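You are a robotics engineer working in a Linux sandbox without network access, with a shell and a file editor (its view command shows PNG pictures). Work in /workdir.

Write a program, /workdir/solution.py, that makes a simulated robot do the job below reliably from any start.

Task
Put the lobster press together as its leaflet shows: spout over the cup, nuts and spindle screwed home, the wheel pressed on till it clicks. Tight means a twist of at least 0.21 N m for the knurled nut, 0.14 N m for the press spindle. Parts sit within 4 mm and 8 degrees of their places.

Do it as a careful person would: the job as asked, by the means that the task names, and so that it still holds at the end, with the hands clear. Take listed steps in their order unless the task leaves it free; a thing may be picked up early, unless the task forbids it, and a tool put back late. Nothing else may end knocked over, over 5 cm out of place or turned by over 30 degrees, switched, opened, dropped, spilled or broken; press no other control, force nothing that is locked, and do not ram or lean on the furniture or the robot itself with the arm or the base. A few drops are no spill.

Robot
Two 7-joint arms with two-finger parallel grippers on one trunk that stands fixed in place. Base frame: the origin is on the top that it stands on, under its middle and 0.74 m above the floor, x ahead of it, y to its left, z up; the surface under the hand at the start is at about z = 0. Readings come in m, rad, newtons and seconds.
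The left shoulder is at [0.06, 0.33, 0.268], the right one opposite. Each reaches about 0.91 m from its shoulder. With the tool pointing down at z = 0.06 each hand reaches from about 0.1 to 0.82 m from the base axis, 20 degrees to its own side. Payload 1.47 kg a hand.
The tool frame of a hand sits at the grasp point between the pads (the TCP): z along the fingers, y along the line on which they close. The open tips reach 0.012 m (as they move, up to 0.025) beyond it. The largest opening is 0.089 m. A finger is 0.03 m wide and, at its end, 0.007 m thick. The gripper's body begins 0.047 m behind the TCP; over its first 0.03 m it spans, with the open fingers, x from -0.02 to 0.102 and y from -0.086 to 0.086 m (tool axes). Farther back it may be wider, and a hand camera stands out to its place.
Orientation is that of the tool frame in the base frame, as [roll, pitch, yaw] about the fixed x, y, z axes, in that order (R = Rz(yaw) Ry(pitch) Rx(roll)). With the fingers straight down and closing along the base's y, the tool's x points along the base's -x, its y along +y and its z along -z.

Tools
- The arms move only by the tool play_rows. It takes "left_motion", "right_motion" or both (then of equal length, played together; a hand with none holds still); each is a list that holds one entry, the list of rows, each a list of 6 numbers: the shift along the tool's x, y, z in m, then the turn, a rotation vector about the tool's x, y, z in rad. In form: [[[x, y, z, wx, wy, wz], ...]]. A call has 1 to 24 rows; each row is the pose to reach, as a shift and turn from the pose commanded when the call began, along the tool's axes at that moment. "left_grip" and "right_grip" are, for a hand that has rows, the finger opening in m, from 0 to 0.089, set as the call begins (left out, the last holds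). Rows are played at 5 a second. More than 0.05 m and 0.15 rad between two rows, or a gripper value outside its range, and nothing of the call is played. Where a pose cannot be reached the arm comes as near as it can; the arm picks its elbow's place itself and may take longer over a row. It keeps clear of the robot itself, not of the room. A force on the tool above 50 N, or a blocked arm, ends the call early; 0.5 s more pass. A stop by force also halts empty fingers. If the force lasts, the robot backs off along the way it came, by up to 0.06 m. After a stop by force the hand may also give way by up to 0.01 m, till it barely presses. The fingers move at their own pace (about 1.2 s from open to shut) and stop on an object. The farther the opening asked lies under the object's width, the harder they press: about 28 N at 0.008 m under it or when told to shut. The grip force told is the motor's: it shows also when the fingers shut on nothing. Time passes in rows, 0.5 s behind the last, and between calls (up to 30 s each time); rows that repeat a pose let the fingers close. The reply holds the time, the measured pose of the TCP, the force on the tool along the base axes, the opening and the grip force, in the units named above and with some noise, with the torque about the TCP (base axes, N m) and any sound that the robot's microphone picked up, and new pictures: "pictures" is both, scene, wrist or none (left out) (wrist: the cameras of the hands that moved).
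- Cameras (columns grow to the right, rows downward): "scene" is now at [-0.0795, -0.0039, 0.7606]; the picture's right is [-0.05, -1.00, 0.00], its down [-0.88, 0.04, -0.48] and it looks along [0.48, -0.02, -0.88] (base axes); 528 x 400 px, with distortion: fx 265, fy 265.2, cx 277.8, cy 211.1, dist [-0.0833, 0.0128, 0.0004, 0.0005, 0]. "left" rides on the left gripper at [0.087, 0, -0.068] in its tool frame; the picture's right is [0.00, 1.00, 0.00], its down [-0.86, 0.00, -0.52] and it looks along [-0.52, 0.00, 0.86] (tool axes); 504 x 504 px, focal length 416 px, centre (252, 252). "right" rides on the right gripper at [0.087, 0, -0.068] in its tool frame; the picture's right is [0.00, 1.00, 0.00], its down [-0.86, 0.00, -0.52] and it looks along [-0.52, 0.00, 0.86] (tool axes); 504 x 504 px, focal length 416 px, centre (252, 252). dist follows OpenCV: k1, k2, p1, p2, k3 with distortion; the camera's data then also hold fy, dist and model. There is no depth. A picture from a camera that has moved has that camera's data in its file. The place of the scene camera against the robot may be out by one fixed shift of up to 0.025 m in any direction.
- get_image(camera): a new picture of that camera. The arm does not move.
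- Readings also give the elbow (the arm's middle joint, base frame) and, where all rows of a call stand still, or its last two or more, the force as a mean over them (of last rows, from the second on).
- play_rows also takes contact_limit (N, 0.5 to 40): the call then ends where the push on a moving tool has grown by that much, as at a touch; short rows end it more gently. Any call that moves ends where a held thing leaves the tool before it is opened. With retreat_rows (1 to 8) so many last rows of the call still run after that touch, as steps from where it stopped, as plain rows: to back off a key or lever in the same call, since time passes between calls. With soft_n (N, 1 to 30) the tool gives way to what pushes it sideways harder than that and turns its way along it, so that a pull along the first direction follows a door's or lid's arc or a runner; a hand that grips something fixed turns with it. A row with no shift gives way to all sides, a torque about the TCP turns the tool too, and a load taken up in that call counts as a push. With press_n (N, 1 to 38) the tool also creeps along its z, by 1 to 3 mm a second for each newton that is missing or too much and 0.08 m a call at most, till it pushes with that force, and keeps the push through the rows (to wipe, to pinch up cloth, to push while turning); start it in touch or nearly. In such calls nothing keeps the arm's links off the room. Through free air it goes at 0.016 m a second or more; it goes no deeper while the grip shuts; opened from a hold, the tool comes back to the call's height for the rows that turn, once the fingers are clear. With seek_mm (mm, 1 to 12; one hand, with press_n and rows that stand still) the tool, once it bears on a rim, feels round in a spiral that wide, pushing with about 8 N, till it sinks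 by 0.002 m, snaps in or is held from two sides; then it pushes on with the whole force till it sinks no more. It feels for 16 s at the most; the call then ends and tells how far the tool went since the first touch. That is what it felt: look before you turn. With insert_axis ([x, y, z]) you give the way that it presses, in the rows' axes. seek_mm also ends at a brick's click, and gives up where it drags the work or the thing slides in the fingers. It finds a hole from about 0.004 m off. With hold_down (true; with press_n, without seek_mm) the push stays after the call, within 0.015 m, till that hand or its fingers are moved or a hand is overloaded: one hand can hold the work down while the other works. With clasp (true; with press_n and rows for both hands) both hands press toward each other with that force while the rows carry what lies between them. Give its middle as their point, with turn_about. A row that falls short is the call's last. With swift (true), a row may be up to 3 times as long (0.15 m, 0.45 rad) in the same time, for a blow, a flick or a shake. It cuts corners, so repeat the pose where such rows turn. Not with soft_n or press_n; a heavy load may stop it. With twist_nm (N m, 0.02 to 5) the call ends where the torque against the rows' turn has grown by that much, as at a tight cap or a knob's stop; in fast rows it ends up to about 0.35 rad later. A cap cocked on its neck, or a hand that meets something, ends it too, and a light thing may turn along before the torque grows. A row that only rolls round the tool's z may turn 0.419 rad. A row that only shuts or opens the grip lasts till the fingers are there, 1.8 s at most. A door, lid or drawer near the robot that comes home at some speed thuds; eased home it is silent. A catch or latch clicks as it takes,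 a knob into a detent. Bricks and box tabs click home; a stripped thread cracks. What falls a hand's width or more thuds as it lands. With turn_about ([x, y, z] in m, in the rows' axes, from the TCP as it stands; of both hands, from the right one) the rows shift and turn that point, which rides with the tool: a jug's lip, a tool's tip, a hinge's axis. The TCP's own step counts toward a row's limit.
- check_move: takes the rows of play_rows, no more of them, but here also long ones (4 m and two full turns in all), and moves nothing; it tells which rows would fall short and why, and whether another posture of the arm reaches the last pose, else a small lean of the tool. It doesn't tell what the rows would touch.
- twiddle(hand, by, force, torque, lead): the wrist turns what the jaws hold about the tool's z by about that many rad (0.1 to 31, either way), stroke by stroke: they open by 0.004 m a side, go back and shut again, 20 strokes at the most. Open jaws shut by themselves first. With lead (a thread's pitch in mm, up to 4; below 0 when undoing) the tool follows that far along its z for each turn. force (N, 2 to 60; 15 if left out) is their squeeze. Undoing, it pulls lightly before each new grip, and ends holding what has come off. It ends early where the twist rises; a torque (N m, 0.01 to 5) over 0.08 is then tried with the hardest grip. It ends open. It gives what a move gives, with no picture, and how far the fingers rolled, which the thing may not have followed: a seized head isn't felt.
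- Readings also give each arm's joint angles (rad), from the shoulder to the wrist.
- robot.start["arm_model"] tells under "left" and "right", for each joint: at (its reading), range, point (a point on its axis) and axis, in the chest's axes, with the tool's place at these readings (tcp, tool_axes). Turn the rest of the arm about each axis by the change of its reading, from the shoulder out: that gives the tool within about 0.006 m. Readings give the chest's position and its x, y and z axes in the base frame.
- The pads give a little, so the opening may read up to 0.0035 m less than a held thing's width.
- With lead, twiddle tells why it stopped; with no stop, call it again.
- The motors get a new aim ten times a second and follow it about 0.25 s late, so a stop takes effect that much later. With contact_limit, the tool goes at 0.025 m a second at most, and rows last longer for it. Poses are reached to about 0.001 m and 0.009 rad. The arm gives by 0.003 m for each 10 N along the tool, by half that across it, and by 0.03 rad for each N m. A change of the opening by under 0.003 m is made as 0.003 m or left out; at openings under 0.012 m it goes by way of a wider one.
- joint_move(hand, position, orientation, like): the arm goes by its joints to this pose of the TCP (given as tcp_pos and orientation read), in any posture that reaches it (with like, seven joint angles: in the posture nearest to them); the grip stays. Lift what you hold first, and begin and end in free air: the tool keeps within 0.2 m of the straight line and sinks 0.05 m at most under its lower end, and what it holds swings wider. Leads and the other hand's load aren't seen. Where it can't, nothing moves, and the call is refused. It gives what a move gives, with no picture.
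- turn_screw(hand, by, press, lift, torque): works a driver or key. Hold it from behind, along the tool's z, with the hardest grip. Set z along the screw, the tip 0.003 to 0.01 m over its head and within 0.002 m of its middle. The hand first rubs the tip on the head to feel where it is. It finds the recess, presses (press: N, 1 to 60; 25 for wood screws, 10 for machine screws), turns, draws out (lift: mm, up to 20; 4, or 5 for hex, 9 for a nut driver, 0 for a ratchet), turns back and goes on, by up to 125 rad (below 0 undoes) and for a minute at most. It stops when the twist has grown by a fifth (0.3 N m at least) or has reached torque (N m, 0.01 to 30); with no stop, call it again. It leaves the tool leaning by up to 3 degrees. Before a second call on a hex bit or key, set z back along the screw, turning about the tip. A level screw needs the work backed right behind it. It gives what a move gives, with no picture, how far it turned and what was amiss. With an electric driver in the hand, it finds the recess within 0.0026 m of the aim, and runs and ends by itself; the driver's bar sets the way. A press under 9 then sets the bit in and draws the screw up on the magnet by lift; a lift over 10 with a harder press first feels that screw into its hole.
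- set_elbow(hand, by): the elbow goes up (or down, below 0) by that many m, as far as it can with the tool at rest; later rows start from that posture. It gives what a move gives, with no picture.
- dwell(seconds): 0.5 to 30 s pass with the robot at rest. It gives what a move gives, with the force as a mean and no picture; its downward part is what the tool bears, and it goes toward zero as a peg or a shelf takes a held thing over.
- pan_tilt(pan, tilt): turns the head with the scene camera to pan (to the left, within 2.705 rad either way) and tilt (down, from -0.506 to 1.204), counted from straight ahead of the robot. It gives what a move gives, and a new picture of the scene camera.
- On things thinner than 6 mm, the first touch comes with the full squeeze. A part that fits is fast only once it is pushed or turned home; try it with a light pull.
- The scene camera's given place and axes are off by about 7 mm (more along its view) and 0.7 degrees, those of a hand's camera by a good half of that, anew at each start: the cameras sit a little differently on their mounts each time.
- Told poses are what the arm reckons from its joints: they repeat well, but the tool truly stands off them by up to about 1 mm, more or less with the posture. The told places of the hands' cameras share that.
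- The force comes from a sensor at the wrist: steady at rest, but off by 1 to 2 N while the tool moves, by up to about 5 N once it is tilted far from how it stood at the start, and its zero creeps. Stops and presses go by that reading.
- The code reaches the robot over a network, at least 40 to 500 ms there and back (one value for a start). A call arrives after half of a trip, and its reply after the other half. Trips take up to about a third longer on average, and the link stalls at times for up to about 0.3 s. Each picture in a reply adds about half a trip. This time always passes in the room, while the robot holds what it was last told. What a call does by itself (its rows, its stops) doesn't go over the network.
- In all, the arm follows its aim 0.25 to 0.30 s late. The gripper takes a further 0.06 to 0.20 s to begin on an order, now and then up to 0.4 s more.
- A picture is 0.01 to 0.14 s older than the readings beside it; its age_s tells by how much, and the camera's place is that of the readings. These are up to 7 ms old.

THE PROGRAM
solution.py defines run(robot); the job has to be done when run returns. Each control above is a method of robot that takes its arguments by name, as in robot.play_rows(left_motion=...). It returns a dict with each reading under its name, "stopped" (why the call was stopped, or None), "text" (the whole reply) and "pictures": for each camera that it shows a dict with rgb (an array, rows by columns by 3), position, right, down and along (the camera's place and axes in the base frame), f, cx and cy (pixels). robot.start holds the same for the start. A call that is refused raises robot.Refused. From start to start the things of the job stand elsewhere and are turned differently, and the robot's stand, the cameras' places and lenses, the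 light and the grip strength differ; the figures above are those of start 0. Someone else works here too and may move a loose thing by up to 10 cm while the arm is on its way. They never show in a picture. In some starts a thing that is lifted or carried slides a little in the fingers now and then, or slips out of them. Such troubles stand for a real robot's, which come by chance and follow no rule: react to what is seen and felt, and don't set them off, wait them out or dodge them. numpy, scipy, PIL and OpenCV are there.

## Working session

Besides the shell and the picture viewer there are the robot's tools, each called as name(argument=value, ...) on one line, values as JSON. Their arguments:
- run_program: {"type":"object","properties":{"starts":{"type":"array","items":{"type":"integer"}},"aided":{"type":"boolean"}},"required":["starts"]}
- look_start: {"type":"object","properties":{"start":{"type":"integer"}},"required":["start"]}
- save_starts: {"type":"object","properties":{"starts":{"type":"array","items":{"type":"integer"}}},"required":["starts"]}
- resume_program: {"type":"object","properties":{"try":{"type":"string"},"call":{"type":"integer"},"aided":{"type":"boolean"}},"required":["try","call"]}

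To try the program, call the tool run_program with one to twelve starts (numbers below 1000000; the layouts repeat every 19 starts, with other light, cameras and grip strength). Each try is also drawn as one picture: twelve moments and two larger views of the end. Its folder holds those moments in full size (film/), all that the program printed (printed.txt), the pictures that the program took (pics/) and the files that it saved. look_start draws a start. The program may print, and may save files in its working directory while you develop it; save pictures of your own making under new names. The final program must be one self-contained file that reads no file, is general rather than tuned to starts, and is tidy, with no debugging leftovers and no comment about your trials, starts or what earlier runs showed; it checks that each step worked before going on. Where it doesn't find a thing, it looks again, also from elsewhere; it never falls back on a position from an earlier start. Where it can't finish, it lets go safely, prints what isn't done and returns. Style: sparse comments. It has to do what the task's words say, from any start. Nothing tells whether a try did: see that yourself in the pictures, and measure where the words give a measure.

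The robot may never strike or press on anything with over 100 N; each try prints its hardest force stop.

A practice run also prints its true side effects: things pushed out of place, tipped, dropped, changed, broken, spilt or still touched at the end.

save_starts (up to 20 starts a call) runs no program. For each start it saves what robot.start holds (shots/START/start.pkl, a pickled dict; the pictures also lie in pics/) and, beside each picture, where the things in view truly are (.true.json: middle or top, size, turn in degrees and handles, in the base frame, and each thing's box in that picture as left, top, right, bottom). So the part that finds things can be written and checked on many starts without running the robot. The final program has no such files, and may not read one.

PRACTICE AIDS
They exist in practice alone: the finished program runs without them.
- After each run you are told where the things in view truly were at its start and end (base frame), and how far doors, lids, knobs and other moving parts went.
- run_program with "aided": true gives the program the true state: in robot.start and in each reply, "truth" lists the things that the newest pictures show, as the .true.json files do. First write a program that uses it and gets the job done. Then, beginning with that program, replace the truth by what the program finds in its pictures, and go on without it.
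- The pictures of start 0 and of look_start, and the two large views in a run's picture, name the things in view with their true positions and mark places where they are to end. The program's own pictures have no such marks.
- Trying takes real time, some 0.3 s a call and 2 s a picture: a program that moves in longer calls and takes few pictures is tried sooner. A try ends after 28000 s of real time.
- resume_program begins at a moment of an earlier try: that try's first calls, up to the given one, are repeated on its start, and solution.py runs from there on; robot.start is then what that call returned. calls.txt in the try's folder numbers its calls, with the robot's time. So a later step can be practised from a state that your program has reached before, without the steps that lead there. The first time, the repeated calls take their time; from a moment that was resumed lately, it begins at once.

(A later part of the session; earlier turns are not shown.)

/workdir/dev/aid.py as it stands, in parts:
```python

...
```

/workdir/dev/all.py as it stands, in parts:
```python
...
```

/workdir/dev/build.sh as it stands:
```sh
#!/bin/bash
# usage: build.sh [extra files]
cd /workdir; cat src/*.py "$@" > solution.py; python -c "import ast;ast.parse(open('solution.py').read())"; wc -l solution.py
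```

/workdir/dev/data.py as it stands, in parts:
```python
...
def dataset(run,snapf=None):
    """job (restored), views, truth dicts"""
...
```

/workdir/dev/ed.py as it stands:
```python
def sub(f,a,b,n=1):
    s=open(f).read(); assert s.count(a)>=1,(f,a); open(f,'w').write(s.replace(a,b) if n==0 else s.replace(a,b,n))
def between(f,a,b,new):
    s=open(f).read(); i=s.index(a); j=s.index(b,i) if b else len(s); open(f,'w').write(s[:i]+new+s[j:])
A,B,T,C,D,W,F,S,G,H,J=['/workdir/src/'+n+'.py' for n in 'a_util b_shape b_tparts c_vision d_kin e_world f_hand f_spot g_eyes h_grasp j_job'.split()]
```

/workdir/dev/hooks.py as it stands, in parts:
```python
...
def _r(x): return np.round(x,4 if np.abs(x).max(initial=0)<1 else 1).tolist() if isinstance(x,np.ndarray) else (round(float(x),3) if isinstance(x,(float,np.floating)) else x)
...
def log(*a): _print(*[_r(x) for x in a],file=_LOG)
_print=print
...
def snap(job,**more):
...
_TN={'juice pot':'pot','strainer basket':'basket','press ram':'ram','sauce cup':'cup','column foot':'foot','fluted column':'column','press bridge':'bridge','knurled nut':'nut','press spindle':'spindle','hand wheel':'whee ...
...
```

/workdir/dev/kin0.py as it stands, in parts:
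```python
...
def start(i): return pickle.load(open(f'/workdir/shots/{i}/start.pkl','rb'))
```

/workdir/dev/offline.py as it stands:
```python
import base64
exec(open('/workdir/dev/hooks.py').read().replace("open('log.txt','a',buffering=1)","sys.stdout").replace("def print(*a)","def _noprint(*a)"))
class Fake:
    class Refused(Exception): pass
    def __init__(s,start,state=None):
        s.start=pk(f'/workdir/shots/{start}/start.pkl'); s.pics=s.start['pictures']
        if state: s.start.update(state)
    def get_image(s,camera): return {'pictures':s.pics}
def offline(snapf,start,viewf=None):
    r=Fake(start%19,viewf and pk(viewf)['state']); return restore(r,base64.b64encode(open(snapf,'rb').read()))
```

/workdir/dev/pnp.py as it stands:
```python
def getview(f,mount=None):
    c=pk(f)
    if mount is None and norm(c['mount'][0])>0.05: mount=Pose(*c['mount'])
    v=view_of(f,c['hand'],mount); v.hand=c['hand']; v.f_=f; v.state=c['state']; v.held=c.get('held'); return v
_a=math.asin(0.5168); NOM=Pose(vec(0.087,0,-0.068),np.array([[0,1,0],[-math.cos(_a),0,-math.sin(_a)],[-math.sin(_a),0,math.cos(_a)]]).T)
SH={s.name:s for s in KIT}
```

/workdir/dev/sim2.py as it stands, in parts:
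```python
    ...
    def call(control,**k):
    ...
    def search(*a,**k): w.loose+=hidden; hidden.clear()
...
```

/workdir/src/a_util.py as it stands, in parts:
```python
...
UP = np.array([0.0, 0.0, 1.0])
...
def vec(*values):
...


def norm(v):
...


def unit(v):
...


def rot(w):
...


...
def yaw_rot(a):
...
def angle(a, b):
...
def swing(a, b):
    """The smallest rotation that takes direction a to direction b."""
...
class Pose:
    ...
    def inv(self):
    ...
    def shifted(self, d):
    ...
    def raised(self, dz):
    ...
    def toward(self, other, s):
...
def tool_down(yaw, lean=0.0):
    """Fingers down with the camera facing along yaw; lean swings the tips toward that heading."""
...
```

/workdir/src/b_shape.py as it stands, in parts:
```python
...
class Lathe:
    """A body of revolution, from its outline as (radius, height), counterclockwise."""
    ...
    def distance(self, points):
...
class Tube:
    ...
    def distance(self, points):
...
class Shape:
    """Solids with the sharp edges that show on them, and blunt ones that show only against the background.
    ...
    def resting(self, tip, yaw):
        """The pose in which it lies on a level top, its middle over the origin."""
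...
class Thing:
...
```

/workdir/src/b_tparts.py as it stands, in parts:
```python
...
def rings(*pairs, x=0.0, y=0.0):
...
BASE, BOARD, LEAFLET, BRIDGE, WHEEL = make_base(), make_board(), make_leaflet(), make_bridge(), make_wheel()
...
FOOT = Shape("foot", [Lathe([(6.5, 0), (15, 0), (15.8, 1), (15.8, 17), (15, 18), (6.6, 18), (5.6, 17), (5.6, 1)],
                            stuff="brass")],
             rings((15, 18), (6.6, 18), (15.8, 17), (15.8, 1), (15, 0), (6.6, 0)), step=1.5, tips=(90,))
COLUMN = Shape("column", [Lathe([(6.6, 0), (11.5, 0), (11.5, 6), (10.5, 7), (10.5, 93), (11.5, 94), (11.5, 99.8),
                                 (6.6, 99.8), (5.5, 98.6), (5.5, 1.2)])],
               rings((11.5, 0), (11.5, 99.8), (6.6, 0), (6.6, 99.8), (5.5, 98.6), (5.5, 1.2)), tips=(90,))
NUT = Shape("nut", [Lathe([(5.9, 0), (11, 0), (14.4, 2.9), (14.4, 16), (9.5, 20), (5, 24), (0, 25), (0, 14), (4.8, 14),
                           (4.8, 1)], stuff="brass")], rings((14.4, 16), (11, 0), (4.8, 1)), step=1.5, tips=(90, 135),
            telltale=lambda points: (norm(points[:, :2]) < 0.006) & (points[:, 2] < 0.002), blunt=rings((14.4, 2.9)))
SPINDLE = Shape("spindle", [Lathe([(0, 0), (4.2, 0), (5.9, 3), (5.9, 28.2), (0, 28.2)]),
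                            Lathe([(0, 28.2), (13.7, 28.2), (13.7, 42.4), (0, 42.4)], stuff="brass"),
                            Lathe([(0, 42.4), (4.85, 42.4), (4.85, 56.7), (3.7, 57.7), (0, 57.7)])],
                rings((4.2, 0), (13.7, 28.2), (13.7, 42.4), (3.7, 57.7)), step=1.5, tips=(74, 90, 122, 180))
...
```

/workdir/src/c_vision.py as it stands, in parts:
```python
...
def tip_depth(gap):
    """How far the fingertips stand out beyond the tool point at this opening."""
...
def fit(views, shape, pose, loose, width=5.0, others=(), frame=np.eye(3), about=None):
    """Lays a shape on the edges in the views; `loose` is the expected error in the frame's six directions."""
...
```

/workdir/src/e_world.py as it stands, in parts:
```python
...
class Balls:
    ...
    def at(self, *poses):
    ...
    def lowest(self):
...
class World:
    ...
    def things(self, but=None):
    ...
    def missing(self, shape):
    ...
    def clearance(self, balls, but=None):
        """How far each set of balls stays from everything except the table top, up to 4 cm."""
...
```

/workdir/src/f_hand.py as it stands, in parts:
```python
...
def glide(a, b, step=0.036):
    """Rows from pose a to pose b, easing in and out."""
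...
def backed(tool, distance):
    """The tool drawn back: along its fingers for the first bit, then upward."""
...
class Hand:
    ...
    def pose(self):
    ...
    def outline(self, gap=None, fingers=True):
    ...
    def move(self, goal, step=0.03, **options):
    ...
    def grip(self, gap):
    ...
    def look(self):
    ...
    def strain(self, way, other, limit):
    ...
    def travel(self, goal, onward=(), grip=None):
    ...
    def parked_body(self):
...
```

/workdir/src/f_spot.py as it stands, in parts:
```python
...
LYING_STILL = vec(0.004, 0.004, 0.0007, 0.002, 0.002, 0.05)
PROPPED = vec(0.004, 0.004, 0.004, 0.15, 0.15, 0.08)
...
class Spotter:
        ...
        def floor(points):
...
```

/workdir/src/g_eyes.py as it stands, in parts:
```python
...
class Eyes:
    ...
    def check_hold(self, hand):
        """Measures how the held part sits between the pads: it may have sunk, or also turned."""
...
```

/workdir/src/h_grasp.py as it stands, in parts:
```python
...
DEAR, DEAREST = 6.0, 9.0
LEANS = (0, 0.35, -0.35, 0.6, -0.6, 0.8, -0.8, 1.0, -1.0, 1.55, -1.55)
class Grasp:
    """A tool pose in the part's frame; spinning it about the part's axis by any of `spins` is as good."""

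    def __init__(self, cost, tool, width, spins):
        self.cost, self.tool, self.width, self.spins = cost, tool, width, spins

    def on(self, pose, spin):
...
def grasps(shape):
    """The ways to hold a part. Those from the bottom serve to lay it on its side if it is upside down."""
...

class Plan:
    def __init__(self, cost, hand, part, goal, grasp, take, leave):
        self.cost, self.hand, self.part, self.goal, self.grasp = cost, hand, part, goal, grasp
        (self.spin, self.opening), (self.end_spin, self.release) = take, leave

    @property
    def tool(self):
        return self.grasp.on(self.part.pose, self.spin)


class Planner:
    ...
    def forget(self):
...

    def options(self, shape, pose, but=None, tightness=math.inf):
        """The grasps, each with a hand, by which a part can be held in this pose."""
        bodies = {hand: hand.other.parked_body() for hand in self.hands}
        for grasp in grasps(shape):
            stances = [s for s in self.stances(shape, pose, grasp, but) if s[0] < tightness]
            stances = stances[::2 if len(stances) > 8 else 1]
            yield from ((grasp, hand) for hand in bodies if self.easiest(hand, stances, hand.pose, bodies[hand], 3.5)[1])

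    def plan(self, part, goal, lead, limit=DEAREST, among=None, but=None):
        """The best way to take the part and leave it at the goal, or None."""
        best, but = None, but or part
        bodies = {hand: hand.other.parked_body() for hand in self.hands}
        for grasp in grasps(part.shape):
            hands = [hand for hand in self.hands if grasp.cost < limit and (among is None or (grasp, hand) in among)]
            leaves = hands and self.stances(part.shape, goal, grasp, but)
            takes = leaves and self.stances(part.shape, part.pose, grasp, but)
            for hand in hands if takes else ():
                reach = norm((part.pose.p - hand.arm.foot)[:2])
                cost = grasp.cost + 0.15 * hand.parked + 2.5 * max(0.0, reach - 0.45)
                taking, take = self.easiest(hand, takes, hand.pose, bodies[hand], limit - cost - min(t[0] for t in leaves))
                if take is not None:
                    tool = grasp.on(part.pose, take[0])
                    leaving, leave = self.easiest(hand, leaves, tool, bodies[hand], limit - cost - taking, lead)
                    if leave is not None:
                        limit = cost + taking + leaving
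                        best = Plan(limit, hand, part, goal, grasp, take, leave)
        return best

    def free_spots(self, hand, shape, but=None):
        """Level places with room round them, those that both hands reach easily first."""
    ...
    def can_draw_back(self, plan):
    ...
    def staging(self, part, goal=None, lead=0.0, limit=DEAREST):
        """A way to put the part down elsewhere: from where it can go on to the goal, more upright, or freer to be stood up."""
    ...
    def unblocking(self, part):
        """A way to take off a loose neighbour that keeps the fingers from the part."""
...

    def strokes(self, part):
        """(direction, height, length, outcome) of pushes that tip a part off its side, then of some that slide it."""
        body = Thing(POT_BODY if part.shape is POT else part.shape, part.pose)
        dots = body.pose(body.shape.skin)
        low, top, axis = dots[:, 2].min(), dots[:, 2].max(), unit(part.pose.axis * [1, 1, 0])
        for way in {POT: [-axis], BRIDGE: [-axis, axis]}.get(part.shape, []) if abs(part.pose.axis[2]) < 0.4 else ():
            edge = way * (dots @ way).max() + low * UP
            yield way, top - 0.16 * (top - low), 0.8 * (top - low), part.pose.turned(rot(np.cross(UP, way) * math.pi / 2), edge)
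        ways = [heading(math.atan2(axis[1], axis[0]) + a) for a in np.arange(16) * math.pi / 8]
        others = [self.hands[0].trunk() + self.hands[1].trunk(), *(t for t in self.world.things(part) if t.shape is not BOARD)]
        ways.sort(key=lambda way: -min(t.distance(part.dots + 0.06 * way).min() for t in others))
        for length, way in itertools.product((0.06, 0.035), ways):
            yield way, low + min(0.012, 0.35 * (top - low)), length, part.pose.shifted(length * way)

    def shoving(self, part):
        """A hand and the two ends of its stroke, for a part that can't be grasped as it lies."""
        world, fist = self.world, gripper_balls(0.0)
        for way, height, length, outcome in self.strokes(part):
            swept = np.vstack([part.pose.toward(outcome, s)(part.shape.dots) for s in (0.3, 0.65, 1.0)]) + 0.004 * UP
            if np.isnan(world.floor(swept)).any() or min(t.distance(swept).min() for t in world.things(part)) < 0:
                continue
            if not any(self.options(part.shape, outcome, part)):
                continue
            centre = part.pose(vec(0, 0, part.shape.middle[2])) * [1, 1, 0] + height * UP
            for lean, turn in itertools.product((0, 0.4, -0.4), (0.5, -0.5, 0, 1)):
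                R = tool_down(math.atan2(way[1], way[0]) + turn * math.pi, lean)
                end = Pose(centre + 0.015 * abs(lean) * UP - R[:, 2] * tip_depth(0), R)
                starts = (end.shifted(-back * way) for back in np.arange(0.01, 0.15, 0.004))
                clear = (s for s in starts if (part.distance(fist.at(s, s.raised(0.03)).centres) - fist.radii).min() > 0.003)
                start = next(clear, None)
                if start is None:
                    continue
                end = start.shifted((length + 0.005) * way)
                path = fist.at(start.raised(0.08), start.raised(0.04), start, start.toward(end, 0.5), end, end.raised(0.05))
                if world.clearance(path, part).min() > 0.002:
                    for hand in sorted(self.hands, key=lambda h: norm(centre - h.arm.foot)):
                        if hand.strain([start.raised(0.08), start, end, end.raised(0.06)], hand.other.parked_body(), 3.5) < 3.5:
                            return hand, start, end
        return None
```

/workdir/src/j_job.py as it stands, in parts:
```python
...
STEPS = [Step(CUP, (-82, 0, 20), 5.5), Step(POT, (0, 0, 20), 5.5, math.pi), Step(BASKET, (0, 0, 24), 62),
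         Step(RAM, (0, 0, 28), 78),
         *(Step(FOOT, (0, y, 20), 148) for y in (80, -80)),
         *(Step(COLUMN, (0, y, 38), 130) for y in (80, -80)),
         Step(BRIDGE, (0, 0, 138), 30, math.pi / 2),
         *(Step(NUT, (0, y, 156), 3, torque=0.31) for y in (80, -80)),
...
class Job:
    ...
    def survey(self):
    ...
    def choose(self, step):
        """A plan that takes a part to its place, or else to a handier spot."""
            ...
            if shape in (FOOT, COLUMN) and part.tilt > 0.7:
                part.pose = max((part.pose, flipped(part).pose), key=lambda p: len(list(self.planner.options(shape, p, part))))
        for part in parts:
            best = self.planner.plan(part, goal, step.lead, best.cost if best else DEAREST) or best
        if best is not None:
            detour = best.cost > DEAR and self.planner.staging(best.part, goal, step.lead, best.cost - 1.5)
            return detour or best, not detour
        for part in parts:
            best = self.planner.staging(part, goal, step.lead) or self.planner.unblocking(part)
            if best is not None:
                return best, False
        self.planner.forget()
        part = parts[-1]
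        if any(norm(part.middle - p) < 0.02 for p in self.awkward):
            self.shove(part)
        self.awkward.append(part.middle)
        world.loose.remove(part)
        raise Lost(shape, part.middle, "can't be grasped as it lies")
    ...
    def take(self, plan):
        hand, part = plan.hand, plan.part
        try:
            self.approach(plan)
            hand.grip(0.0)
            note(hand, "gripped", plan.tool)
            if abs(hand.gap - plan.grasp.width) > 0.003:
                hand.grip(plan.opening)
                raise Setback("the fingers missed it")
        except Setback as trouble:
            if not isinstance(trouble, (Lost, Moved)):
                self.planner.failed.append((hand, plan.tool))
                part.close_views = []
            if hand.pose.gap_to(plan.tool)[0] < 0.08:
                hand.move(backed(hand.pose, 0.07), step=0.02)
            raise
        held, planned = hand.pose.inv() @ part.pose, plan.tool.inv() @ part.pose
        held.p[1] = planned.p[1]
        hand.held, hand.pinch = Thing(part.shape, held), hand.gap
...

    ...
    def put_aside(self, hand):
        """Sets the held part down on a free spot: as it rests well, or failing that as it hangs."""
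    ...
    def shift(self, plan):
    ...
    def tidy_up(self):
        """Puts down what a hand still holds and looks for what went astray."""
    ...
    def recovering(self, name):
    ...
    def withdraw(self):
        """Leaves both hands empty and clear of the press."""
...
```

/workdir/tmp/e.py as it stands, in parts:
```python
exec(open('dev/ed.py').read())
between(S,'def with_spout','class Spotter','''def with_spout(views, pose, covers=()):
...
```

```bash
cd /workdir && cat > tmp/t66.py <<'E'
exec(open('/workdir/dev/data.py').read())
job,views,truth=dataset('034_start108','/workdir/runs/034_start108/s359.pkl')
V={v.n:v for v in views}; w=job.world; w.loose=[t for t in w.loose if t.shape is not NUT]
ax=unit(vec(-0.67,0.21,-0.71)); R=swing(UP,ax); c=vec(0.4145,-0.0196,0.0126)
def mk(face=11,bore=4.8,bz=1,ch=2.9,r=14.4,top=16):
    return Shape("nut", [Lathe([(bore+bz, 0), (face, 0), (r, ch), (r, top), (9.5, 20), (5, 24), (0, 25), (0, 14), (bore, 14),(bore, bz)], stuff="brass")], rings((r, top), (face, 0), (bore, bz)), step=1.5, tips=(90, 135), blunt=rings((r, ch)))
def ev(**k):
    sh=mk(**k); fs=[fit([V[n]],sh,Pose(c-R@sh.middle,R),PROPPED,5,w.things()) for n in (64,65,66,74,85,86,87,88,91,96,99,101,105)]
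    _print(k,round(np.mean([f.score for f in fs]),3),np.round(np.mean([f.middle-c for f in fs],0)*1000,1))
ev()
for f in (11.3,11.6,11.9): ev(face=f)
for b in (4.6,5.0,5.2): ev(face=11.5,bore=b)
for b in (0.6,1.4): ev(face=11.5,bore=5,bz=b)
for b in (2.2,2.6,3.4): ev(face=11.5,bore=5,ch=b)
for b in (15,17): ev(face=11.5,bore=5,top=b)
for b in (14.2,14.7,15): ev(face=11.5,bore=5,r=b)
E
python tmp/t66.py | sed 's/np.float64//g'
```

```text
{} 0.653 [ 0.3 -2.3  2.5]
{'face': 11.3} 0.697 [ 0.2 -2.2  2.2]
{'face': 11.6} 0.74 [ 0.  -1.9  1.9]
{'face': 11.9} 0.745 [-0.1 -1.5  1.4]
{'face': 11.5, 'bore': 4.6} 0.715 [ 0.1 -2.   2. ]
{'face': 11.5, 'bore': 5.0} 0.739 [ 0. -2.  2.]
{'face': 11.5, 'bore': 5.2} 0.74 [ 0.  -1.9  1.9]
{'face': 11.5, 'bore': 5, 'bz': 0.6} 0.712 [ 0.  -1.8  1.8]
{'face': 11.5, 'bore': 5, 'bz': 1.4} 0.734 [ 0.1 -2.1  2.1]
{'face': 11.5, 'bore': 5, 'ch': 2.2} 0.703 [ 0.  -1.9  1.9]
{'face': 11.5, 'bore': 5, 'ch': 2.6} 0.726 [ 0.  -1.9  1.9]
{'face': 11.5, 'bore': 5, 'ch': 3.4} 0.757 [ 0.1 -2.   2.1]
{'face': 11.5, 'bore': 5, 'top': 15} 0.759 [-0.3 -3.7  3.4]
{'face': 11.5, 'bore': 5, 'top': 17} 0.636 [ 0.3 -0.3  0.6]
{'face': 11.5, 'bore': 5, 'r': 14.2} 0.734 [-0.  -2.9  2.9]
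{'face': 11.5, 'bore': 5, 'r': 14.7} 0.719 [ 0.2 -0.4  0.5]
{'face': 11.5, 'bore': 5, 'r': 15} 0.688 [ 0.3  1.2 -0.9]
```

```bash
cd /workdir && sed -i '/^ev()/,$d' tmp/t66.py && cat >> tmp/t66.py <<'E'
for face in (11.7,11.9):
  for ch in (3.2,3.8,4.4):
    for r,top in ((14.4,16),(14.6,15.5),(14.7,15.5),(14.8,15)): ev(face=face,bore=5.1,ch=ch,r=r,top=top)
E
python tmp/t66.py | sed 's/np.float64//g'
```

```text
{'face': 11.7, 'bore': 5.1, 'ch': 3.2, 'r': 14.4, 'top': 16} 0.772 [-0.  -1.8  1.7]
{'face': 11.7, 'bore': 5.1, 'ch': 3.2, 'r': 14.6, 'top': 15.5} 0.768 [-0.1 -1.7  1.5]
{'face': 11.7, 'bore': 5.1, 'ch': 3.2, 'r': 14.7, 'top': 15.5} 0.77 [-0.1 -1.2  1.1]
{'face': 11.7, 'bore': 5.1, 'ch': 3.2, 'r': 14.8, 'top': 15} 0.73 [-0.2 -1.5  1.3]
{'face': 11.7, 'bore': 5.1, 'ch': 3.8, 'r': 14.4, 'top': 16} 0.784 [-0.  -1.9  1.8]
{'face': 11.7, 'bore': 5.1, 'ch': 3.8, 'r': 14.6, 'top': 15.5} 0.787 [-0.1 -1.8  1.7]
{'face': 11.7, 'bore': 5.1, 'ch': 3.8, 'r': 14.7, 'top': 15.5} 0.792 [-0.  -1.3  1.2]
{'face': 11.7, 'bore': 5.1, 'ch': 3.8, 'r': 14.8, 'top': 15} 0.75 [-0.1 -1.6  1.5]
{'face': 11.7, 'bore': 5.1, 'ch': 4.4, 'r': 14.4, 'top': 16} 0.78 [ 0.  -2.   1.9]
{'face': 11.7, 'bore': 5.1, 'ch': 4.4, 'r': 14.6, 'top': 15.5} 0.791 [-0.1 -1.9  1.8]
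{'face': 11.7, 'bore': 5.1, 'ch': 4.4, 'r': 14.7, 'top': 15.5} 0.798 [-0.  -1.4  1.3]
{'face': 11.7, 'bore': 5.1, 'ch': 4.4, 'r': 14.8, 'top': 15} 0.764 [-0.1 -1.7  1.6]
{'face': 11.9, 'bore': 5.1, 'ch': 3.2, 'r': 14.4, 'top': 16} 0.77 [-0.1 -1.6  1.4]
{'face': 11.9, 'bore': 5.1, 'ch': 3.2, 'r': 14.6, 'top': 15.5} 0.769 [-0.2 -1.5  1.3]
{'face': 11.9, 'bore': 5.1, 'ch': 3.2, 'r': 14.7, 'top': 15.5} 0.777 [-0.2 -1.   0.8]
{'face': 11.9, 'bore': 5.1, 'ch': 3.2, 'r': 14.8, 'top': 15} 0.734 [-0.2 -1.3  1.1]
{'face': 11.9, 'bore': 5.1, 'ch': 3.8, 'r': 14.4, 'top': 16} 0.778 [-0.1 -1.7  1.5]
{'face': 11.9, 'bore': 5.1, 'ch': 3.8, 'r': 14.6, 'top': 15.5} 0.783 [-0.2 -1.6  1.4]
{'face': 11.9, 'bore': 5.1, 'ch': 3.8, 'r': 14.7, 'top': 15.5} 0.794 [-0.1 -1.1  0.9]
{'face': 11.9, 'bore': 5.1, 'ch': 3.8, 'r': 14.8, 'top': 15} 0.752 [-0.2 -1.4  1.2]
{'face': 11.9, 'bore': 5.1, 'ch': 4.4, 'r': 14.4, 'top': 16} 0.773 [-0.1 -1.8  1.6]
{'face': 11.9, 'bore': 5.1, 'ch': 4.4, 'r': 14.6, 'top': 15.5} 0.785 [-0.2 -1.7  1.4]
{'face': 11.9, 'bore': 5.1, 'ch': 4.4, 'r': 14.7, 'top': 15.5} 0.796 [-0.1 -1.2  1. ]
{'face': 11.9, 'bore': 5.1, 'ch': 4.4, 'r': 14.8, 'top': 15} 0.76 [-0.2 -1.5  1.2]
```

```bash
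cd /workdir && cat > tmp/t67.py <<'E'
exec(open('/workdir/dev/data.py').read()); import re
def mk(face=11,bore=4.8,bz=1,ch=2.9,r=14.4,top=16):
    return Shape("nut", [Lathe([(bore+bz, 0), (face, 0), (r, ch), (r, top), (9.5, 20), (5, 24), (0, 25), (0, 14), (bore, 14),(bore, bz)], stuff="brass")], rings((r, top), (face, 0), (bore, bz)), step=1.5, tips=(90, 135), blunt=rings((r, ch)))
cases=[]
for s in (69,74,95,97,98,102,106,111):
    run=f'034_start{s}'; job,views,truth=dataset(run); V={v.n:v for v in views}; L=open(f'runs/{run}/log.txt').read().split('\n')
    for i,l in enumerate(L):
        if l.startswith('== nut'):
            ns=[int(x.split()[-1]) for x in L[i+1:i+5] if 'confirm' in x][:2]
            if len(ns)==2:
                v=V[ns[1]]; T=[t for t in v.truth if t['name']=='knurled nut']
                if T:
                    t=min(T,key=lambda t:norm(vec(*t['centre'])-v.tool.p))
                    if t['tilt']==0 and norm(vec(*t['centre'])-v.tool.p)<0.08: cases.append(([V[n] for n in ns],vec(*t['centre'][:2],t['foot_top_z'][0])))
    del views,V
_print(len(cases))
for k in (dict(),dict(face=11.8,ch=3.5),dict(face=11.8,ch=4),dict(face=11.8,ch=4,r=14.6,top=15.7),dict(face=11.8,ch=4,r=14.7,top=15.5),dict(face=11.8,ch=3.5,r=14.6,top=16)):
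    sh=mk(**k); o=[]
    for loose in (LYING_STILL,PROPPED):
        fs=[(fit(vs,sh,Pose(c),loose,4),c,vs) for vs,c in cases]
        d=np.array([((f.pose.p-c)@unit((vs[1].pose.p-c)*[1,1,0]),(f.pose.p-c)[2]) for f,c,vs in fs])*1000
        o+=[round(np.mean([f.score for f,_,_ in fs]),3),np.round(d.mean(0),2),np.round(d.std(0),2)]
    _print(k,*o)
E
python tmp/t67.py | sed 's/np.float64//g'
```

```text
15
{} 0.701 [ 0.41 -0.1 ] [0.51 0.36] 0.721 [ 0.04 -0.25] [0.54 0.45]
{'face': 11.8, 'ch': 3.5} 0.724 [0.6  0.02] [0.45 0.34] 0.734 [ 0.39 -0.05] [0.51 0.46]
{'face': 11.8, 'ch': 4} 0.707 [0.76 0.13] [0.42 0.32] 0.714 [0.66 0.14] [0.48 0.46]
{'face': 11.8, 'ch': 4, 'r': 14.6, 'top': 15.7} 0.716 [ 0.35 -0.2 ] [0.4  0.28] 0.724 [ 0.42 -0.25] [0.42 0.38]
{'face': 11.8, 'ch': 4, 'r': 14.7, 'top': 15.5} 0.703 [ 0.13 -0.34] [0.41 0.33] 0.72 [ 0.29 -0.41] [0.44 0.41]
{'face': 11.8, 'ch': 3.5, 'r': 14.6, 'top': 16} 0.744 [ 0.16 -0.55] [0.44 0.28] 0.752 [-0.03 -0.8 ] [0.45 0.42]
```

```bash
cd /workdir && python - <<'E'
exec(open('dev/ed.py').read())
between(T,'NUT = Shape(','SPINDLE = ','''NUT = Shape("nut", [Lathe([(6.1, 0), (11.8, 0), (14.55, 3.5), (14.55, 15.8), (9.5, 20), (5, 24), (0, 25), (0, 14), (5.1, 14),
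                           (5.1, 1)], stuff="brass")], rings((14.55, 15.8), (11.8, 0), (5.1, 1)), step=1.5, tips=(90, 135),
            telltale=lambda points: (norm(points[:, :2]) < 0.006) & (points[:, 2] < 0.002), blunt=rings((14.55, 3.5)))
''')
sub(H,'''    def __init__(self, cost, tool, width, spins):
        self.cost, self.tool, self.width, self.spins = cost, tool, width, spins
''','''    def __init__(self, cost, tool, width, spins, doubt=0.003):
        self.cost, self.tool, self.width, self.spins, self.doubt = cost, tool, width, spins, doubt
''')
sub(H,'''class Plan:
''','''def pinches(part):
    """Grips across a part just as it lies, good enough to carry it to an open spot."""
    skin, found = part.pose(part.shape.skin), []
    for yaw in np.arange(24) * math.tau / 24:
        across = tool_down(yaw)[:, 1]
        extent = skin @ across
        a, b = (skin[np.abs(extent - end) < 0.001].mean(0) for end in (extent.min(), extent.max()))
        width, skew = np.ptp(extent), angle(b - a, across)
        if width < 0.078 and skew < 0.5 and norm(np.cross((a + b) / 2 - part.middle, UP)) < 0.012:
            centre = (a + b) / 2 + ((extent.min() + extent.max() - (a + b) @ across) / 2) * across
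            for lean, aside in itertools.product(LEANS[:7], (0, 0.007)):
                R, past = tool_down(yaw, lean), 0.003 + abs(a[2] - b[2]) / 2
                tool = Pose(centre - R @ vec(aside * np.sign(lean), 0, tip_depth(width) - past), R)
                found.append(Grasp(3 * skew + 1.2 * abs(lean) + 50 * aside, part.pose.inv() @ tool, width, [0.0], 0.006))
    return sorted(found, key=lambda g: g.cost)


class Plan:
''')
sub(H,'''    def options(self, shape, pose, but=None, tightness=math.inf):
        """The grasps, each with a hand, by which a part can be held in this pose."""
        bodies = {hand: hand.other.parked_body() for hand in self.hands}
        for grasp in grasps(shape):''','''    def options(self, shape, pose, but=None, tightness=math.inf, choices=None):
        """The grasps, each with a hand, by which a part can be held in this pose."""
        bodies = {hand: hand.other.parked_body() for hand in self.hands}
        for grasp in grasps(shape) if choices is None else choices:''')
sub(H,'''        for grasp in grasps(part.shape):
            hands =''','''        for grasp in grasps(part.shape) if among is None else dict.fromkeys(g for g, _ in among):
            hands =''')
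sub(H,'''    def strokes(self, part):''','''    def freeing(self, part):
        """A way to carry a part, just as it lies, out of a tight place."""
        here = list(itertools.islice(self.options(part.shape, part.pose, part, choices=pinches(part)), 8))
        lying = part.pose.shifted(-part.middle * [1, 1, 0] - UP * part.pose(part.shape.skin)[:, 2].min())
        spots = [spot for hand in dict.fromkeys(h for _, h in here) for spot in self.free_spots(hand, part.shape, part)]
        for spot, yaw in itertools.product(spots, (0, 1.5, -1.5, 3)):
            goal = Pose(spot, yaw_rot(yaw)) @ lying
            plan = any(self.options(part.shape, goal, part)) and self.plan(part, goal, 0.0, DEAREST, here)
            if plan:
                return plan
        return None

    def strokes(self, part):''')
sub(H,'''            if np.isnan(world.floor(swept)).any() or min(t.distance(swept).min() for t in world.things(part)) < 0:''','''            if np.isnan(world.floor(swept)).any() or min(t.distance(swept).min() for t in world.things(part)) < -0.0015:''')
sub(J,'''self.planner.staging(part, goal, step.lead) or self.planner.unblocking(part)
''','''self.planner.staging(part, goal, step.lead) or self.planner.unblocking(part) or self.planner.freeing(part)
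''')
sub(J,'''plan.grasp.width) > 0.003:''','''plan.grasp.width) > plan.grasp.doubt:''')
E
cat > tmp/t68.py <<'E'
exec(open('/workdir/dev/data.py').read())
job,more=offline('/workdir/runs/034_start108/s359.pkl',108); w=job.world; pl=job.planner
w.loose=[t for t in w.loose if t.shape is not NUT]; keep=list(w.loose)
ax=unit(vec(-0.67,0.21,-0.71)); R=swing(UP,ax); c=vec(0.4145,-0.0196,0.0126)
def test(part):
    w.loose=keep+[part]
    t0=time.time(); o=list(pl.options(part.shape,part.pose,part)); P=pinches(part); here=list(pl.options(part.shape,part.pose,part,choices=P))
    p=pl.freeing(part); t1=time.time(); s=pl.shoving(part)
    _print(part.shape.name,np.round(part.middle,3),np.round(part.pose.axis,1),'opts',len(o),'pinches',len(P),len(here),'free',p and (round(p.cost,1),p.hand.name,round(p.grasp.width*1000),np.round(p.tool.axis,2),np.round(p.goal.p,2)),round(t1-t0,1),'shove',s and (s[0].name,np.round(s[2].p-s[1].p,3)),round(time.time()-t1,1))
test(Thing(NUT,Pose(c-R@NUT.middle,R)))
for sh,tip in ((NUT,135),(NUT,90),(FOOT,90),(SPINDLE,74),(SPINDLE,122),(COLUMN,90)):
    for yaw in (0,0.8,1.57,3.14,4.7):
        p=sh.resting(tip,yaw).shifted(vec(0.386,0,0)); sk=p(sh.skin); p=p.shifted(vec(0,w.base.pose.p[1]-0.108-sk[:,1].max(),0)); t=Thing(sh,p)
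        if w.board.distance(p(sh.skin)).min()>-0.001: test(t)
E
python tmp/t68.py | sed 's/np.float64//g;s/array//g'
```

```text
nut [ 0.414 -0.02   0.013] [-0.7  0.2 -0.7] opts 0 pinches 336 3 free ((3.5), 'right', 30, ([ 0.  ,  0.56, -0.83]), ([0.15, 0.05, 0.02])) 4.6 shove ('right', ([0.065, 0.006, 0.   ])) 0.1
nut [ 0.386 -0.021  0.013] [ 0.  -0.7 -0.7] opts 2 pinches 336 7 free ((5.0), 'right', 31, ([-0.19,  0.69, -0.7 ]), ([0.15, 0.05, 0.02])) 4.8 shove ('right', ([0.065, 0.   , 0.   ])) 0.2
nut [ 0.386 -0.021  0.013] [ 0.5 -0.5 -0.7] opts 0 pinches 336 8 free ((3.5), 'right', 32, ([-0.19,  0.69, -0.7 ]), ([0.14, 0.05, 0.02])) 4.8 shove ('right', ([0.065, 0.001, 0.   ])) 0.5
nut [ 0.386 -0.018  0.013] [ 0.7 -0.  -0.7] opts 0 pinches 336 1 free ((3.6), 'right', 30, ([ 0.  ,  0.72, -0.7 ]), ([ 0.3 , -0.12,  0.03])) 5.2 shove None 1.6
nut [ 0.386 -0.017  0.013] [ 0.   0.7 -0.7] opts 0 pinches 336 4 free ((2.1), 'right', 29, ([ 0.  ,  0.56, -0.83]), ([0.16, 0.04, 0.02])) 5.0 shove ('right', ([ 0.065, -0.   ,  0.   ])) 0.1
nut [ 0.386 -0.018  0.013] [-0.7  0.  -0.7] opts 0 pinches 336 1 free ((3.6), 'right', 30, ([ 0.  ,  0.72, -0.7 ]), ([ 0.32, -0.12,  0.03])) 5.1 shove None 1.7
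nut [ 0.386 -0.016  0.014] [ 0. -1.  0.] opts 6 pinches 336 2 free ((3.3), 'right', 29, ([ 0.  ,  0.72, -0.7 ]), ([ 0.31, -0.11,  0.02])) 6.2 shove ('right', ([0.065, 0.   , 0.   ])) 0.6
nut [ 0.386 -0.021  0.014] [ 0.7 -0.7  0. ] opts 0 pinches 336 8 free ((3.7), 'right', 31, ([-0.19,  0.69, -0.7 ]), ([0.14, 0.05, 0.01])) 5.2 shove ('right', ([0.065, 0.001, 0.   ])) 0.7
nut [ 0.386 -0.018  0.014] [ 1. -0.  0.] opts 0 pinches 336 9 free ((5.9), 'right', 27, ([-0.15,  0.55, -0.83]), ([0.14, 0.04, 0.01])) 5.1 shove None 3.0
nut [ 0.386 -0.016  0.014] [0. 1. 0.] opts 0 pinches 336 7 free ((3.8), 'right', 31, ([-0.19,  0.69, -0.7 ]), ([0.15, 0.03, 0.01])) 5.3 shove ('right', ([ 0.065, -0.   ,  0.   ])) 0.3
nut [ 0.386 -0.018  0.014] [-1.  0.  0.] opts 0 pinches 336 7 free ((1.9), 'right', 25, ([ 0.  ,  0.56, -0.83]), ([0.15, 0.05, 0.01])) 5.5 shove None 2.9
foot [ 0.386 -0.013  0.016] [ 0. -1.  0.] opts 10 pinches 224 1 free ((2.8), 'right', 31, ([ 0.  ,  0.72, -0.7 ]), ([ 0.31, -0.11,  0.02])) 4.3 shove ('right', ([0.065, 0.   , 0.   ])) 0.4
foot [ 0.386 -0.021  0.016] [ 0.7 -0.7  0. ] opts 0 pinches 224 11 free ((2.2), 'right', 34, ([ 0.  ,  0.34, -0.94]), ([ 0.14, -0.05,  0.02])) 3.7 shove ('right', ([0.065, 0.001, 0.   ])) 0.1
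foot [ 0.386 -0.02   0.016] [ 1. -0.  0.] opts 0 pinches 224 5 free ((1.6), 'right', 18, ([ 0.  ,  0.34, -0.94]), ([0.15, 0.03, 0.02])) 3.9 shove None 2.1
foot [ 0.386 -0.013  0.016] [0. 1. 0.] opts 0 pinches 224 1 free ((2.8), 'right', 31, ([ 0.  ,  0.72, -0.7 ]), ([ 0.31, -0.13,  0.02])) 4.1 shove ('right', ([ 0.065, -0.   ,  0.   ])) 0.7
foot [ 0.386 -0.02   0.016] [-1.  0.  0.] opts 0 pinches 224 5 free ((1.6), 'right', 18, ([ 0.  ,  0.34, -0.94]), ([0.15, 0.05, 0.02])) 3.9 shove None 2.3
spindle [ 0.386 -0.026  0.013] [ 0.7 -0.7  0.3] opts 4 pinches 224 0 free None 2.7 shove ('right', ([-0.065, -0.001,  0.   ])) 0.2
spindle [ 0.386 -0.017  0.013] [ 1.  -0.   0.3] opts 0 pinches 224 0 free None 2.7 shove None 2.1
spindle [ 0.386 -0.018  0.013] [-1.   0.   0.3] opts 0 pinches 224 0 free None 2.6 shove None 2.3
spindle [ 0.386 -0.017  0.019] [ 0.8 -0.  -0.5] opts 0 pinches 168 0 free None 2.0 shove ('right', ([ 0.065, -0.   ,  0.   ])) 0.5
spindle [ 0.386 -0.03   0.019] [ 0.   0.8 -0.5] opts 4 pinches 168 11 free ((4.1), 'right', 30, ([-0.15,  0.55, -0.83]), ([0.15, 0.04, 0.03])) 2.2 shove ('right', ([ 0.065, -0.   ,  0.   ])) 0.1
spindle [ 0.386 -0.018  0.019] [-0.8  0.  -0.5] opts 0 pinches 168 0 free None 2.0 shove None 2.0
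column [ 0.386 -0.015  0.012] [ 1. -0.  0.] opts 0 pinches 28 0 free None 0.6 shove None 2.4
column [ 0.386 -0.016  0.012] [-1.  0.  0.] opts 0 pinches 0 0 free None 0.3 shove None 2.1
```

```bash
cd /workdir && python - <<'E'
exec(open('dev/ed.py').read())
sub(H,'''itertools.product((0.06, 0.035), ways)''','''itertools.product((0.06, 0.035, 0.11), ways)''')
sub(H,'''            for lean, turn in itertools.product((0, 0.4, -0.4), (0.5, -0.5, 0, 1)):
                R = tool_down(math.atan2(way[1], way[0]) + turn * math.pi, lean)
                end = Pose(centre + 0.015 * abs(lean) * UP - R[:, 2] * tip_depth(0), R)
''','''            for (lean, roll), turn in itertools.product(((0, 0), (0.4, 0), (-0.4, 0), (0, 0.5), (0, -0.5)), (0.5, -0.5, 0, 1)):
                R = tool_down(math.atan2(way[1], way[0]) + turn * math.pi, lean) @ rot([roll, 0, 0])
                end = Pose(centre + 0.015 * abs(lean) * UP - R[:, 2] * tip_depth(0), R)
''')
sub(H,'''                path = fist.at(start.raised(0.08), start.raised(0.04), start, start.toward(end, 0.5), end, end.raised(0.05))
''','''                path = fist.at(start.raised(0.08), start.raised(0.04), *glide(start, end), end.raised(0.05))
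''')
E
sed -i 's/for sh,tip in ((NUT,135),(NUT,90),(FOOT,90),/for sh,tip in (/' tmp/t68.py; python tmp/t68.py | sed 's/np.float64//g;s/array//g'
```

```text
nut [ 0.414 -0.02   0.013] [-0.7  0.2 -0.7] opts 0 pinches 336 3 free ((3.5), 'right', 30, ([ 0.  ,  0.56, -0.83]), ([0.15, 0.05, 0.02])) 4.7 shove ('right', ([0.065, 0.006, 0.   ])) 0.1
spindle [ 0.386 -0.026  0.013] [ 0.7 -0.7  0.3] opts 4 pinches 224 0 free None 2.7 shove ('right', ([-0.065, -0.001,  0.   ])) 0.2
spindle [ 0.386 -0.017  0.013] [ 1.  -0.   0.3] opts 0 pinches 224 0 free None 2.8 shove ('right', ([ 0.115, -0.   ,  0.   ])) 2.7
spindle [ 0.386 -0.018  0.013] [-1.   0.   0.3] opts 0 pinches 224 0 free None 2.8 shove ('right', ([ 0.115, -0.001,  0.   ])) 2.7
spindle [ 0.386 -0.017  0.019] [ 0.8 -0.  -0.5] opts 0 pinches 168 0 free None 2.2 shove ('right', ([ 0.065, -0.   ,  0.   ])) 0.6
spindle [ 0.386 -0.03   0.019] [ 0.   0.8 -0.5] opts 4 pinches 168 11 free ((4.1), 'right', 30, ([-0.15,  0.55, -0.83]), ([0.15, 0.04, 0.03])) 2.5 shove ('right', ([ 0.065, -0.   ,  0.   ])) 0.1
spindle [ 0.386 -0.018  0.019] [-0.8  0.  -0.5] opts 0 pinches 168 0 free None 2.2 shove ('right', ([ 0.115, -0.001,  0.   ])) 2.3
column [ 0.386 -0.015  0.012] [ 1. -0.  0.] opts 0 pinches 28 0 free None 0.6 shove None 2.9
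column [ 0.386 -0.016  0.012] [-1.  0.  0.] opts 0 pinches 0 0 free None 0.3 shove None 2.5
```

```bash
cd /workdir && cat > dev/drop2.py <<'E'


def run(robot):
    job = Job(robot); job.survey(); w = job.world; pl = job.planner; rng = np.random.default_rng(int(abs(w.base.pose.p[1]) * 1e7)); dead = set()
    def truth(shape, near):
        T = [(t['centre'], t.get('tilt')) for t in job.link.state.get('truth') or [] if _TN.get(t['name']) == shape.name]
        return min(T, key=lambda t: norm(vec(*t[0]) - near), default=None)
    def fetch(shape, near):
        """normal recovery up to the grasp that could go on to the press"""
        step = next(s for s in STEPS if s.shape is shape); pl.forget(); c0 = _c[0]
        for attempt in range(10):
            with job.recovering(shape.name):
                job.tidy_up()
                twins = [t for t in w.loose if t.shape is shape]
                if near is not None and not w.missing(shape) and len(twins) > 1:
                    far = max(twins, key=lambda t: norm(t.middle - home[shape]) < 0.005); far.shape = copy.copy(shape)
                else: far = None
                try:
                    snap(job); plan, direct = job.choose(step)
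                finally:
                    if far is not None: far.shape = shape
                log('==', shape.name, plan.hand.name, 'cost', plan.cost, 'tilt', plan.part.tilt, 'direct', direct, 'doubt', plan.grasp.doubt, 'to', Thing(shape, plan.goal).tilt, plan.goal.p, '#', _c[0])
                if not direct:
                    job.shift(plan); plan.hand.look(); log('STAGED', shape.name, truth(shape, plan.goal.p), plan.goal.p); continue
                job.take(plan); plan.hand.move(plan.hand.pose.raised(0.03)); job.eyes.check_hold(plan.hand)
                log('GOT', shape.name, 'attempts', attempt + 1, 'calls', _c[0] - c0)
                return plan
        log('DEAD', shape.name); dead.add(shape)
    home = {}
    def drop(plan, flip):
        hand, shape = plan.hand, plan.part.shape
        others = [t for t in w.loose if t.shape is shape]
        if others: home[shape] = others[0].middle
        for _ in range(300):
            if flip:
                spots = pl.free_spots(hand, shape); spot = spots[rng.integers(len(spots))] + 0.06 * UP
            else:
                side = rng.choice([-1, 1]); d = rng.uniform(0.012, 0.035) + 0.015 * (shape in (SPINDLE, COLUMN))
                spot = w.base.pose(vec(rng.uniform(-0.1, 0.05), side * (0.1075 + d), 0) if rng.uniform() < 0.7 else vec(-0.1175 - d, rng.uniform(-0.09, 0.09), 0)) + UP * rng.uniform(0.05, 0.1)
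                if shape is WHEEL:
                    spots = pl.free_spots(hand, shape); spot = spots[rng.integers(len(spots))] + rng.uniform(0.1, 0.2) * UP
            R = tool_down(rng.uniform(0, 6.28), rng.uniform(-1.3, 1.3)) @ rot([rng.uniform(-0.5, 0.5), 0, 0])
            tool = Pose(spot - R @ hand.held.middle, R)
            balls = hand.outline().at(tool, tool.raised(0.03), backed(tool, 0.03))
            if min((t.distance(spot[None] * [1, 1, 0] + 0.01 * UP)[0] for t in w.loose), default=1) > 0.06 and w.clearance(balls).min() > 0.01 and balls.lowest().min() > 0.01 and hand.strain([tool.raised(0.03), tool, backed(tool, 0.03)], hand.other.parked_body(), 2.5) < 2.5: break
        else:
            log('no drop spot'); return job.put_aside(hand)
        hand.travel(tool.raised(0.03), [tool]); hand.move(tool)
        hand.held = None; hand.grip(hand.gap + 0.02); hand.move(backed(hand.pose, 0.03)); job.link.call('dwell', seconds=1.5)
        return spot
    def overturn():
        part = next(t for t in w.loose if t.shape is WHEEL); here = list(pl.options(WHEEL, part.pose, part))
        for hand in dict.fromkeys(h for _, h in here):
            for spot in pl.free_spots(hand, WHEEL, part)[:2]:
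                for yaw in rng.permutation(8) * math.pi / 4:
                    pose = WHEEL.resting(112, yaw); plan = pl.plan(part, pose.shifted(spot - 0.027 * pose.axis * [1, 1, 0]), 0.0, 6, here)
                    if plan and pl.can_draw_back(plan):
                        job.shift(plan); job.lost.clear(); return spot
        log('no overturn')
    for shape in (WHEEL, NUT, FOOT, SPINDLE, NUT, WHEEL, FOOT, NUT, SPINDLE):
        if shape in dead: continue
        near = None
        try:
            with job.recovering(shape.name):
                job.tidy_up()
                if shape is WHEEL and rng.uniform() < 0.8: near = overturn()
                if near is None:
                    plan = fetch(shape, None)
                    near = plan and drop(plan, False)
                if near is None: continue
                before = list(w.loose); job.eyes.search(near, 0.12, {shape: shape.tips}, limit=12)
                found = next((t for t in w.loose if t not in before), None)
                log('DROPPED', shape.name, 'true', truth(shape, near if found is None else found.middle), 'found', found and (found.shape.name, _r(found.middle), round(math.degrees(found.tilt)), _r(found.score)), 'from base', found and _r(w.base.distance(found.dots).min()), '#', _c[0])
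                if found is None or found.tilt > 0.2 or w.base.distance(found.dots).min() < 0.015:
                    plan = fetch(shape, near)
                    if plan: job.put_aside(plan.hand)
        except Hopeless as e:
            log('DEAD', shape.name, e); dead.add(shape)
    job.withdraw()
_print0=_print
def print(*a): log('!!',*a,'#',_c[0])
E
dev/build.sh dev/hooks.py dev/drop2.py; cat dev/sim2.py | head -70
```

```text
2581 solution.py
# runs the real Job flow on a kinematic stand-in, with drops and moves: sim2.py layout[.seed[.shape.tip]] ...
import sys; _args=sys.argv[1:]; sys.argv=sys.argv[:1]
exec(open('/workdir/dev/sim.py').read().replace("job.link.call=lambda *a,**k: 1/0","job.link.call=lambda *a,**k: {'pictures':r.pics}"))
note=lambda *a,**k:None
def free_pose(job,shape,tip,near,r0,r1,rng,yaw=None):
    w=job.world; sp=Spotter(w)
    for k in range(400):
        p=near*[1,1,0]+rng.uniform(r0,r1+k*0.0005)*heading(rng.uniform(0,7))
        c=Thing(shape,shape.resting(tip,rng.uniform(0,7)).shifted(p)); f=w.floor(c.dots)
        if np.ptp(f)==0 and f[0]<0.015 and min(h.trunk().distance(c.dots).min() for h in job.hands)>0.01:
            c.pose=c.pose.raised(f[0])
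            if min(t.distance(c.dots+0.001*UP).min() for t in w.things() if t.shape is not BOARD)>0.002 and w.board.distance(c.dots+0.002*UP).min()>0: return c
def flow(n,seed=0,dshape=None,dtip=None):
    job,stats=setup(n); w=job.world; out=[]; rng=np.random.default_rng([n,seed]); st=job.link.state; hidden=[]; E=job.eyes
    global print
    say=_print
    def print(*a): out.append('!'+str(a[0])[4:60])
    def ex(self,*a):
        r=_ex(self,*a)
        if r is None: out.append('<rrt fail>')
        return r
    Router.explore=ex
    call0=job.link.call
    def call(control,**k):
        call0(control,**k)
        if k.get('press_n',0)>15: job.link.sounds.append('click')
        for h in job.hands:
            if k.get(h.name+'_grip')==0.0: st[h.name+'_finger_gap']=width[0]
        return {'stopped':'torque'} if control=='twiddle' else {}
    job.link.call=call; width=[0.0]
    moves=set(rng.choice(13,2)) if seed else set(); drops=set(rng.choice(13,2)) if seed and not dshape else set(); count=[0]; dd=[dshape]
    ap=job.approach
    def approach(plan):
        width[0]=plan.grasp.width; lean=angle(plan.tool.axis,-UP)
        out.append(f"{plan.part.shape.name[:4]} {plan.hand.name[0]}{plan.cost:.1f}"+(f" l{lean:.1f}" if lean>0.01 else '')); ap(plan)
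    job.approach=approach
    def confirm(part,view):
        if count[0] in moves:
            moves.discard(count[0]); w.loose.remove(part); c=free_pose(job,part.shape,round(math.degrees(part.tilt)) if part.tilt>1 else 0,part.middle,0.06,0.1,rng); w.loose.append(part); hidden.append(c); return False
        return True
    E.confirm=confirm; E.check_hold=lambda h:None; E.inspect=lambda h,s,p:Thing(s,h.site@p,0.8); Hand.look=lambda s:None
    def search(*a,**k): w.loose+=hidden; hidden.clear()
    E.search=search
    for h in job.hands:
        def lift(h=h):
            Hand.lift(h); count[0]+=1; s=h.held.shape
            if count[0]-1 in drops or dd[0]==s.name:
                dd[0]=None; tip=rng.choice([0,*s.tips]) if dtip is None else int(dtip); p=h.pose(h.held.middle); h.held=None
                c=free_pose(job,s,tip,p,0,0.1,rng); hidden.append(c); raise Lost(s,p,f'DROP{tip} {(w.base.pose.local(c.middle)*1000).round()[:2]}')
        h.lift=lift
    def slide_on(hand,lead,end):
        if hand.move(end): out.append('SHORT'); return False
        return True
    last=[None]; strokes=job.planner.strokes; shove=job.shove
    def strokes2(part):
        for s in strokes(part): last[0]=s; yield s
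    job.planner.strokes=strokes2
    def shove2(part):
        n=stats['rows']; shove(part); ok=stats['rows']>n; out.append('SHOVE' if ok else 'NOSHOVE')
        if ok: part.pose=last[0][3]
    job.shove=shove2
    choose=job.choose
    def choose2(step):
        before=list(w.loose)
        try: return choose(step)
        except Lost: hidden.extend(t for t in before if t not in w.loose); raise
    job.choose=choose2
    job.slide_on=slide_on; t00=time.process_time(); res='ok'
    try:
        job.hands[1].park(); job.make_room()
```

```bash
cd /workdir && sed -i 's/home\[shape\]) < 0.005/home.get(shape, UP)) < 0.005/' dev/drop2.py && dev/build.sh dev/hooks.py dev/drop2.py
```

```text
2581 solution.py
```

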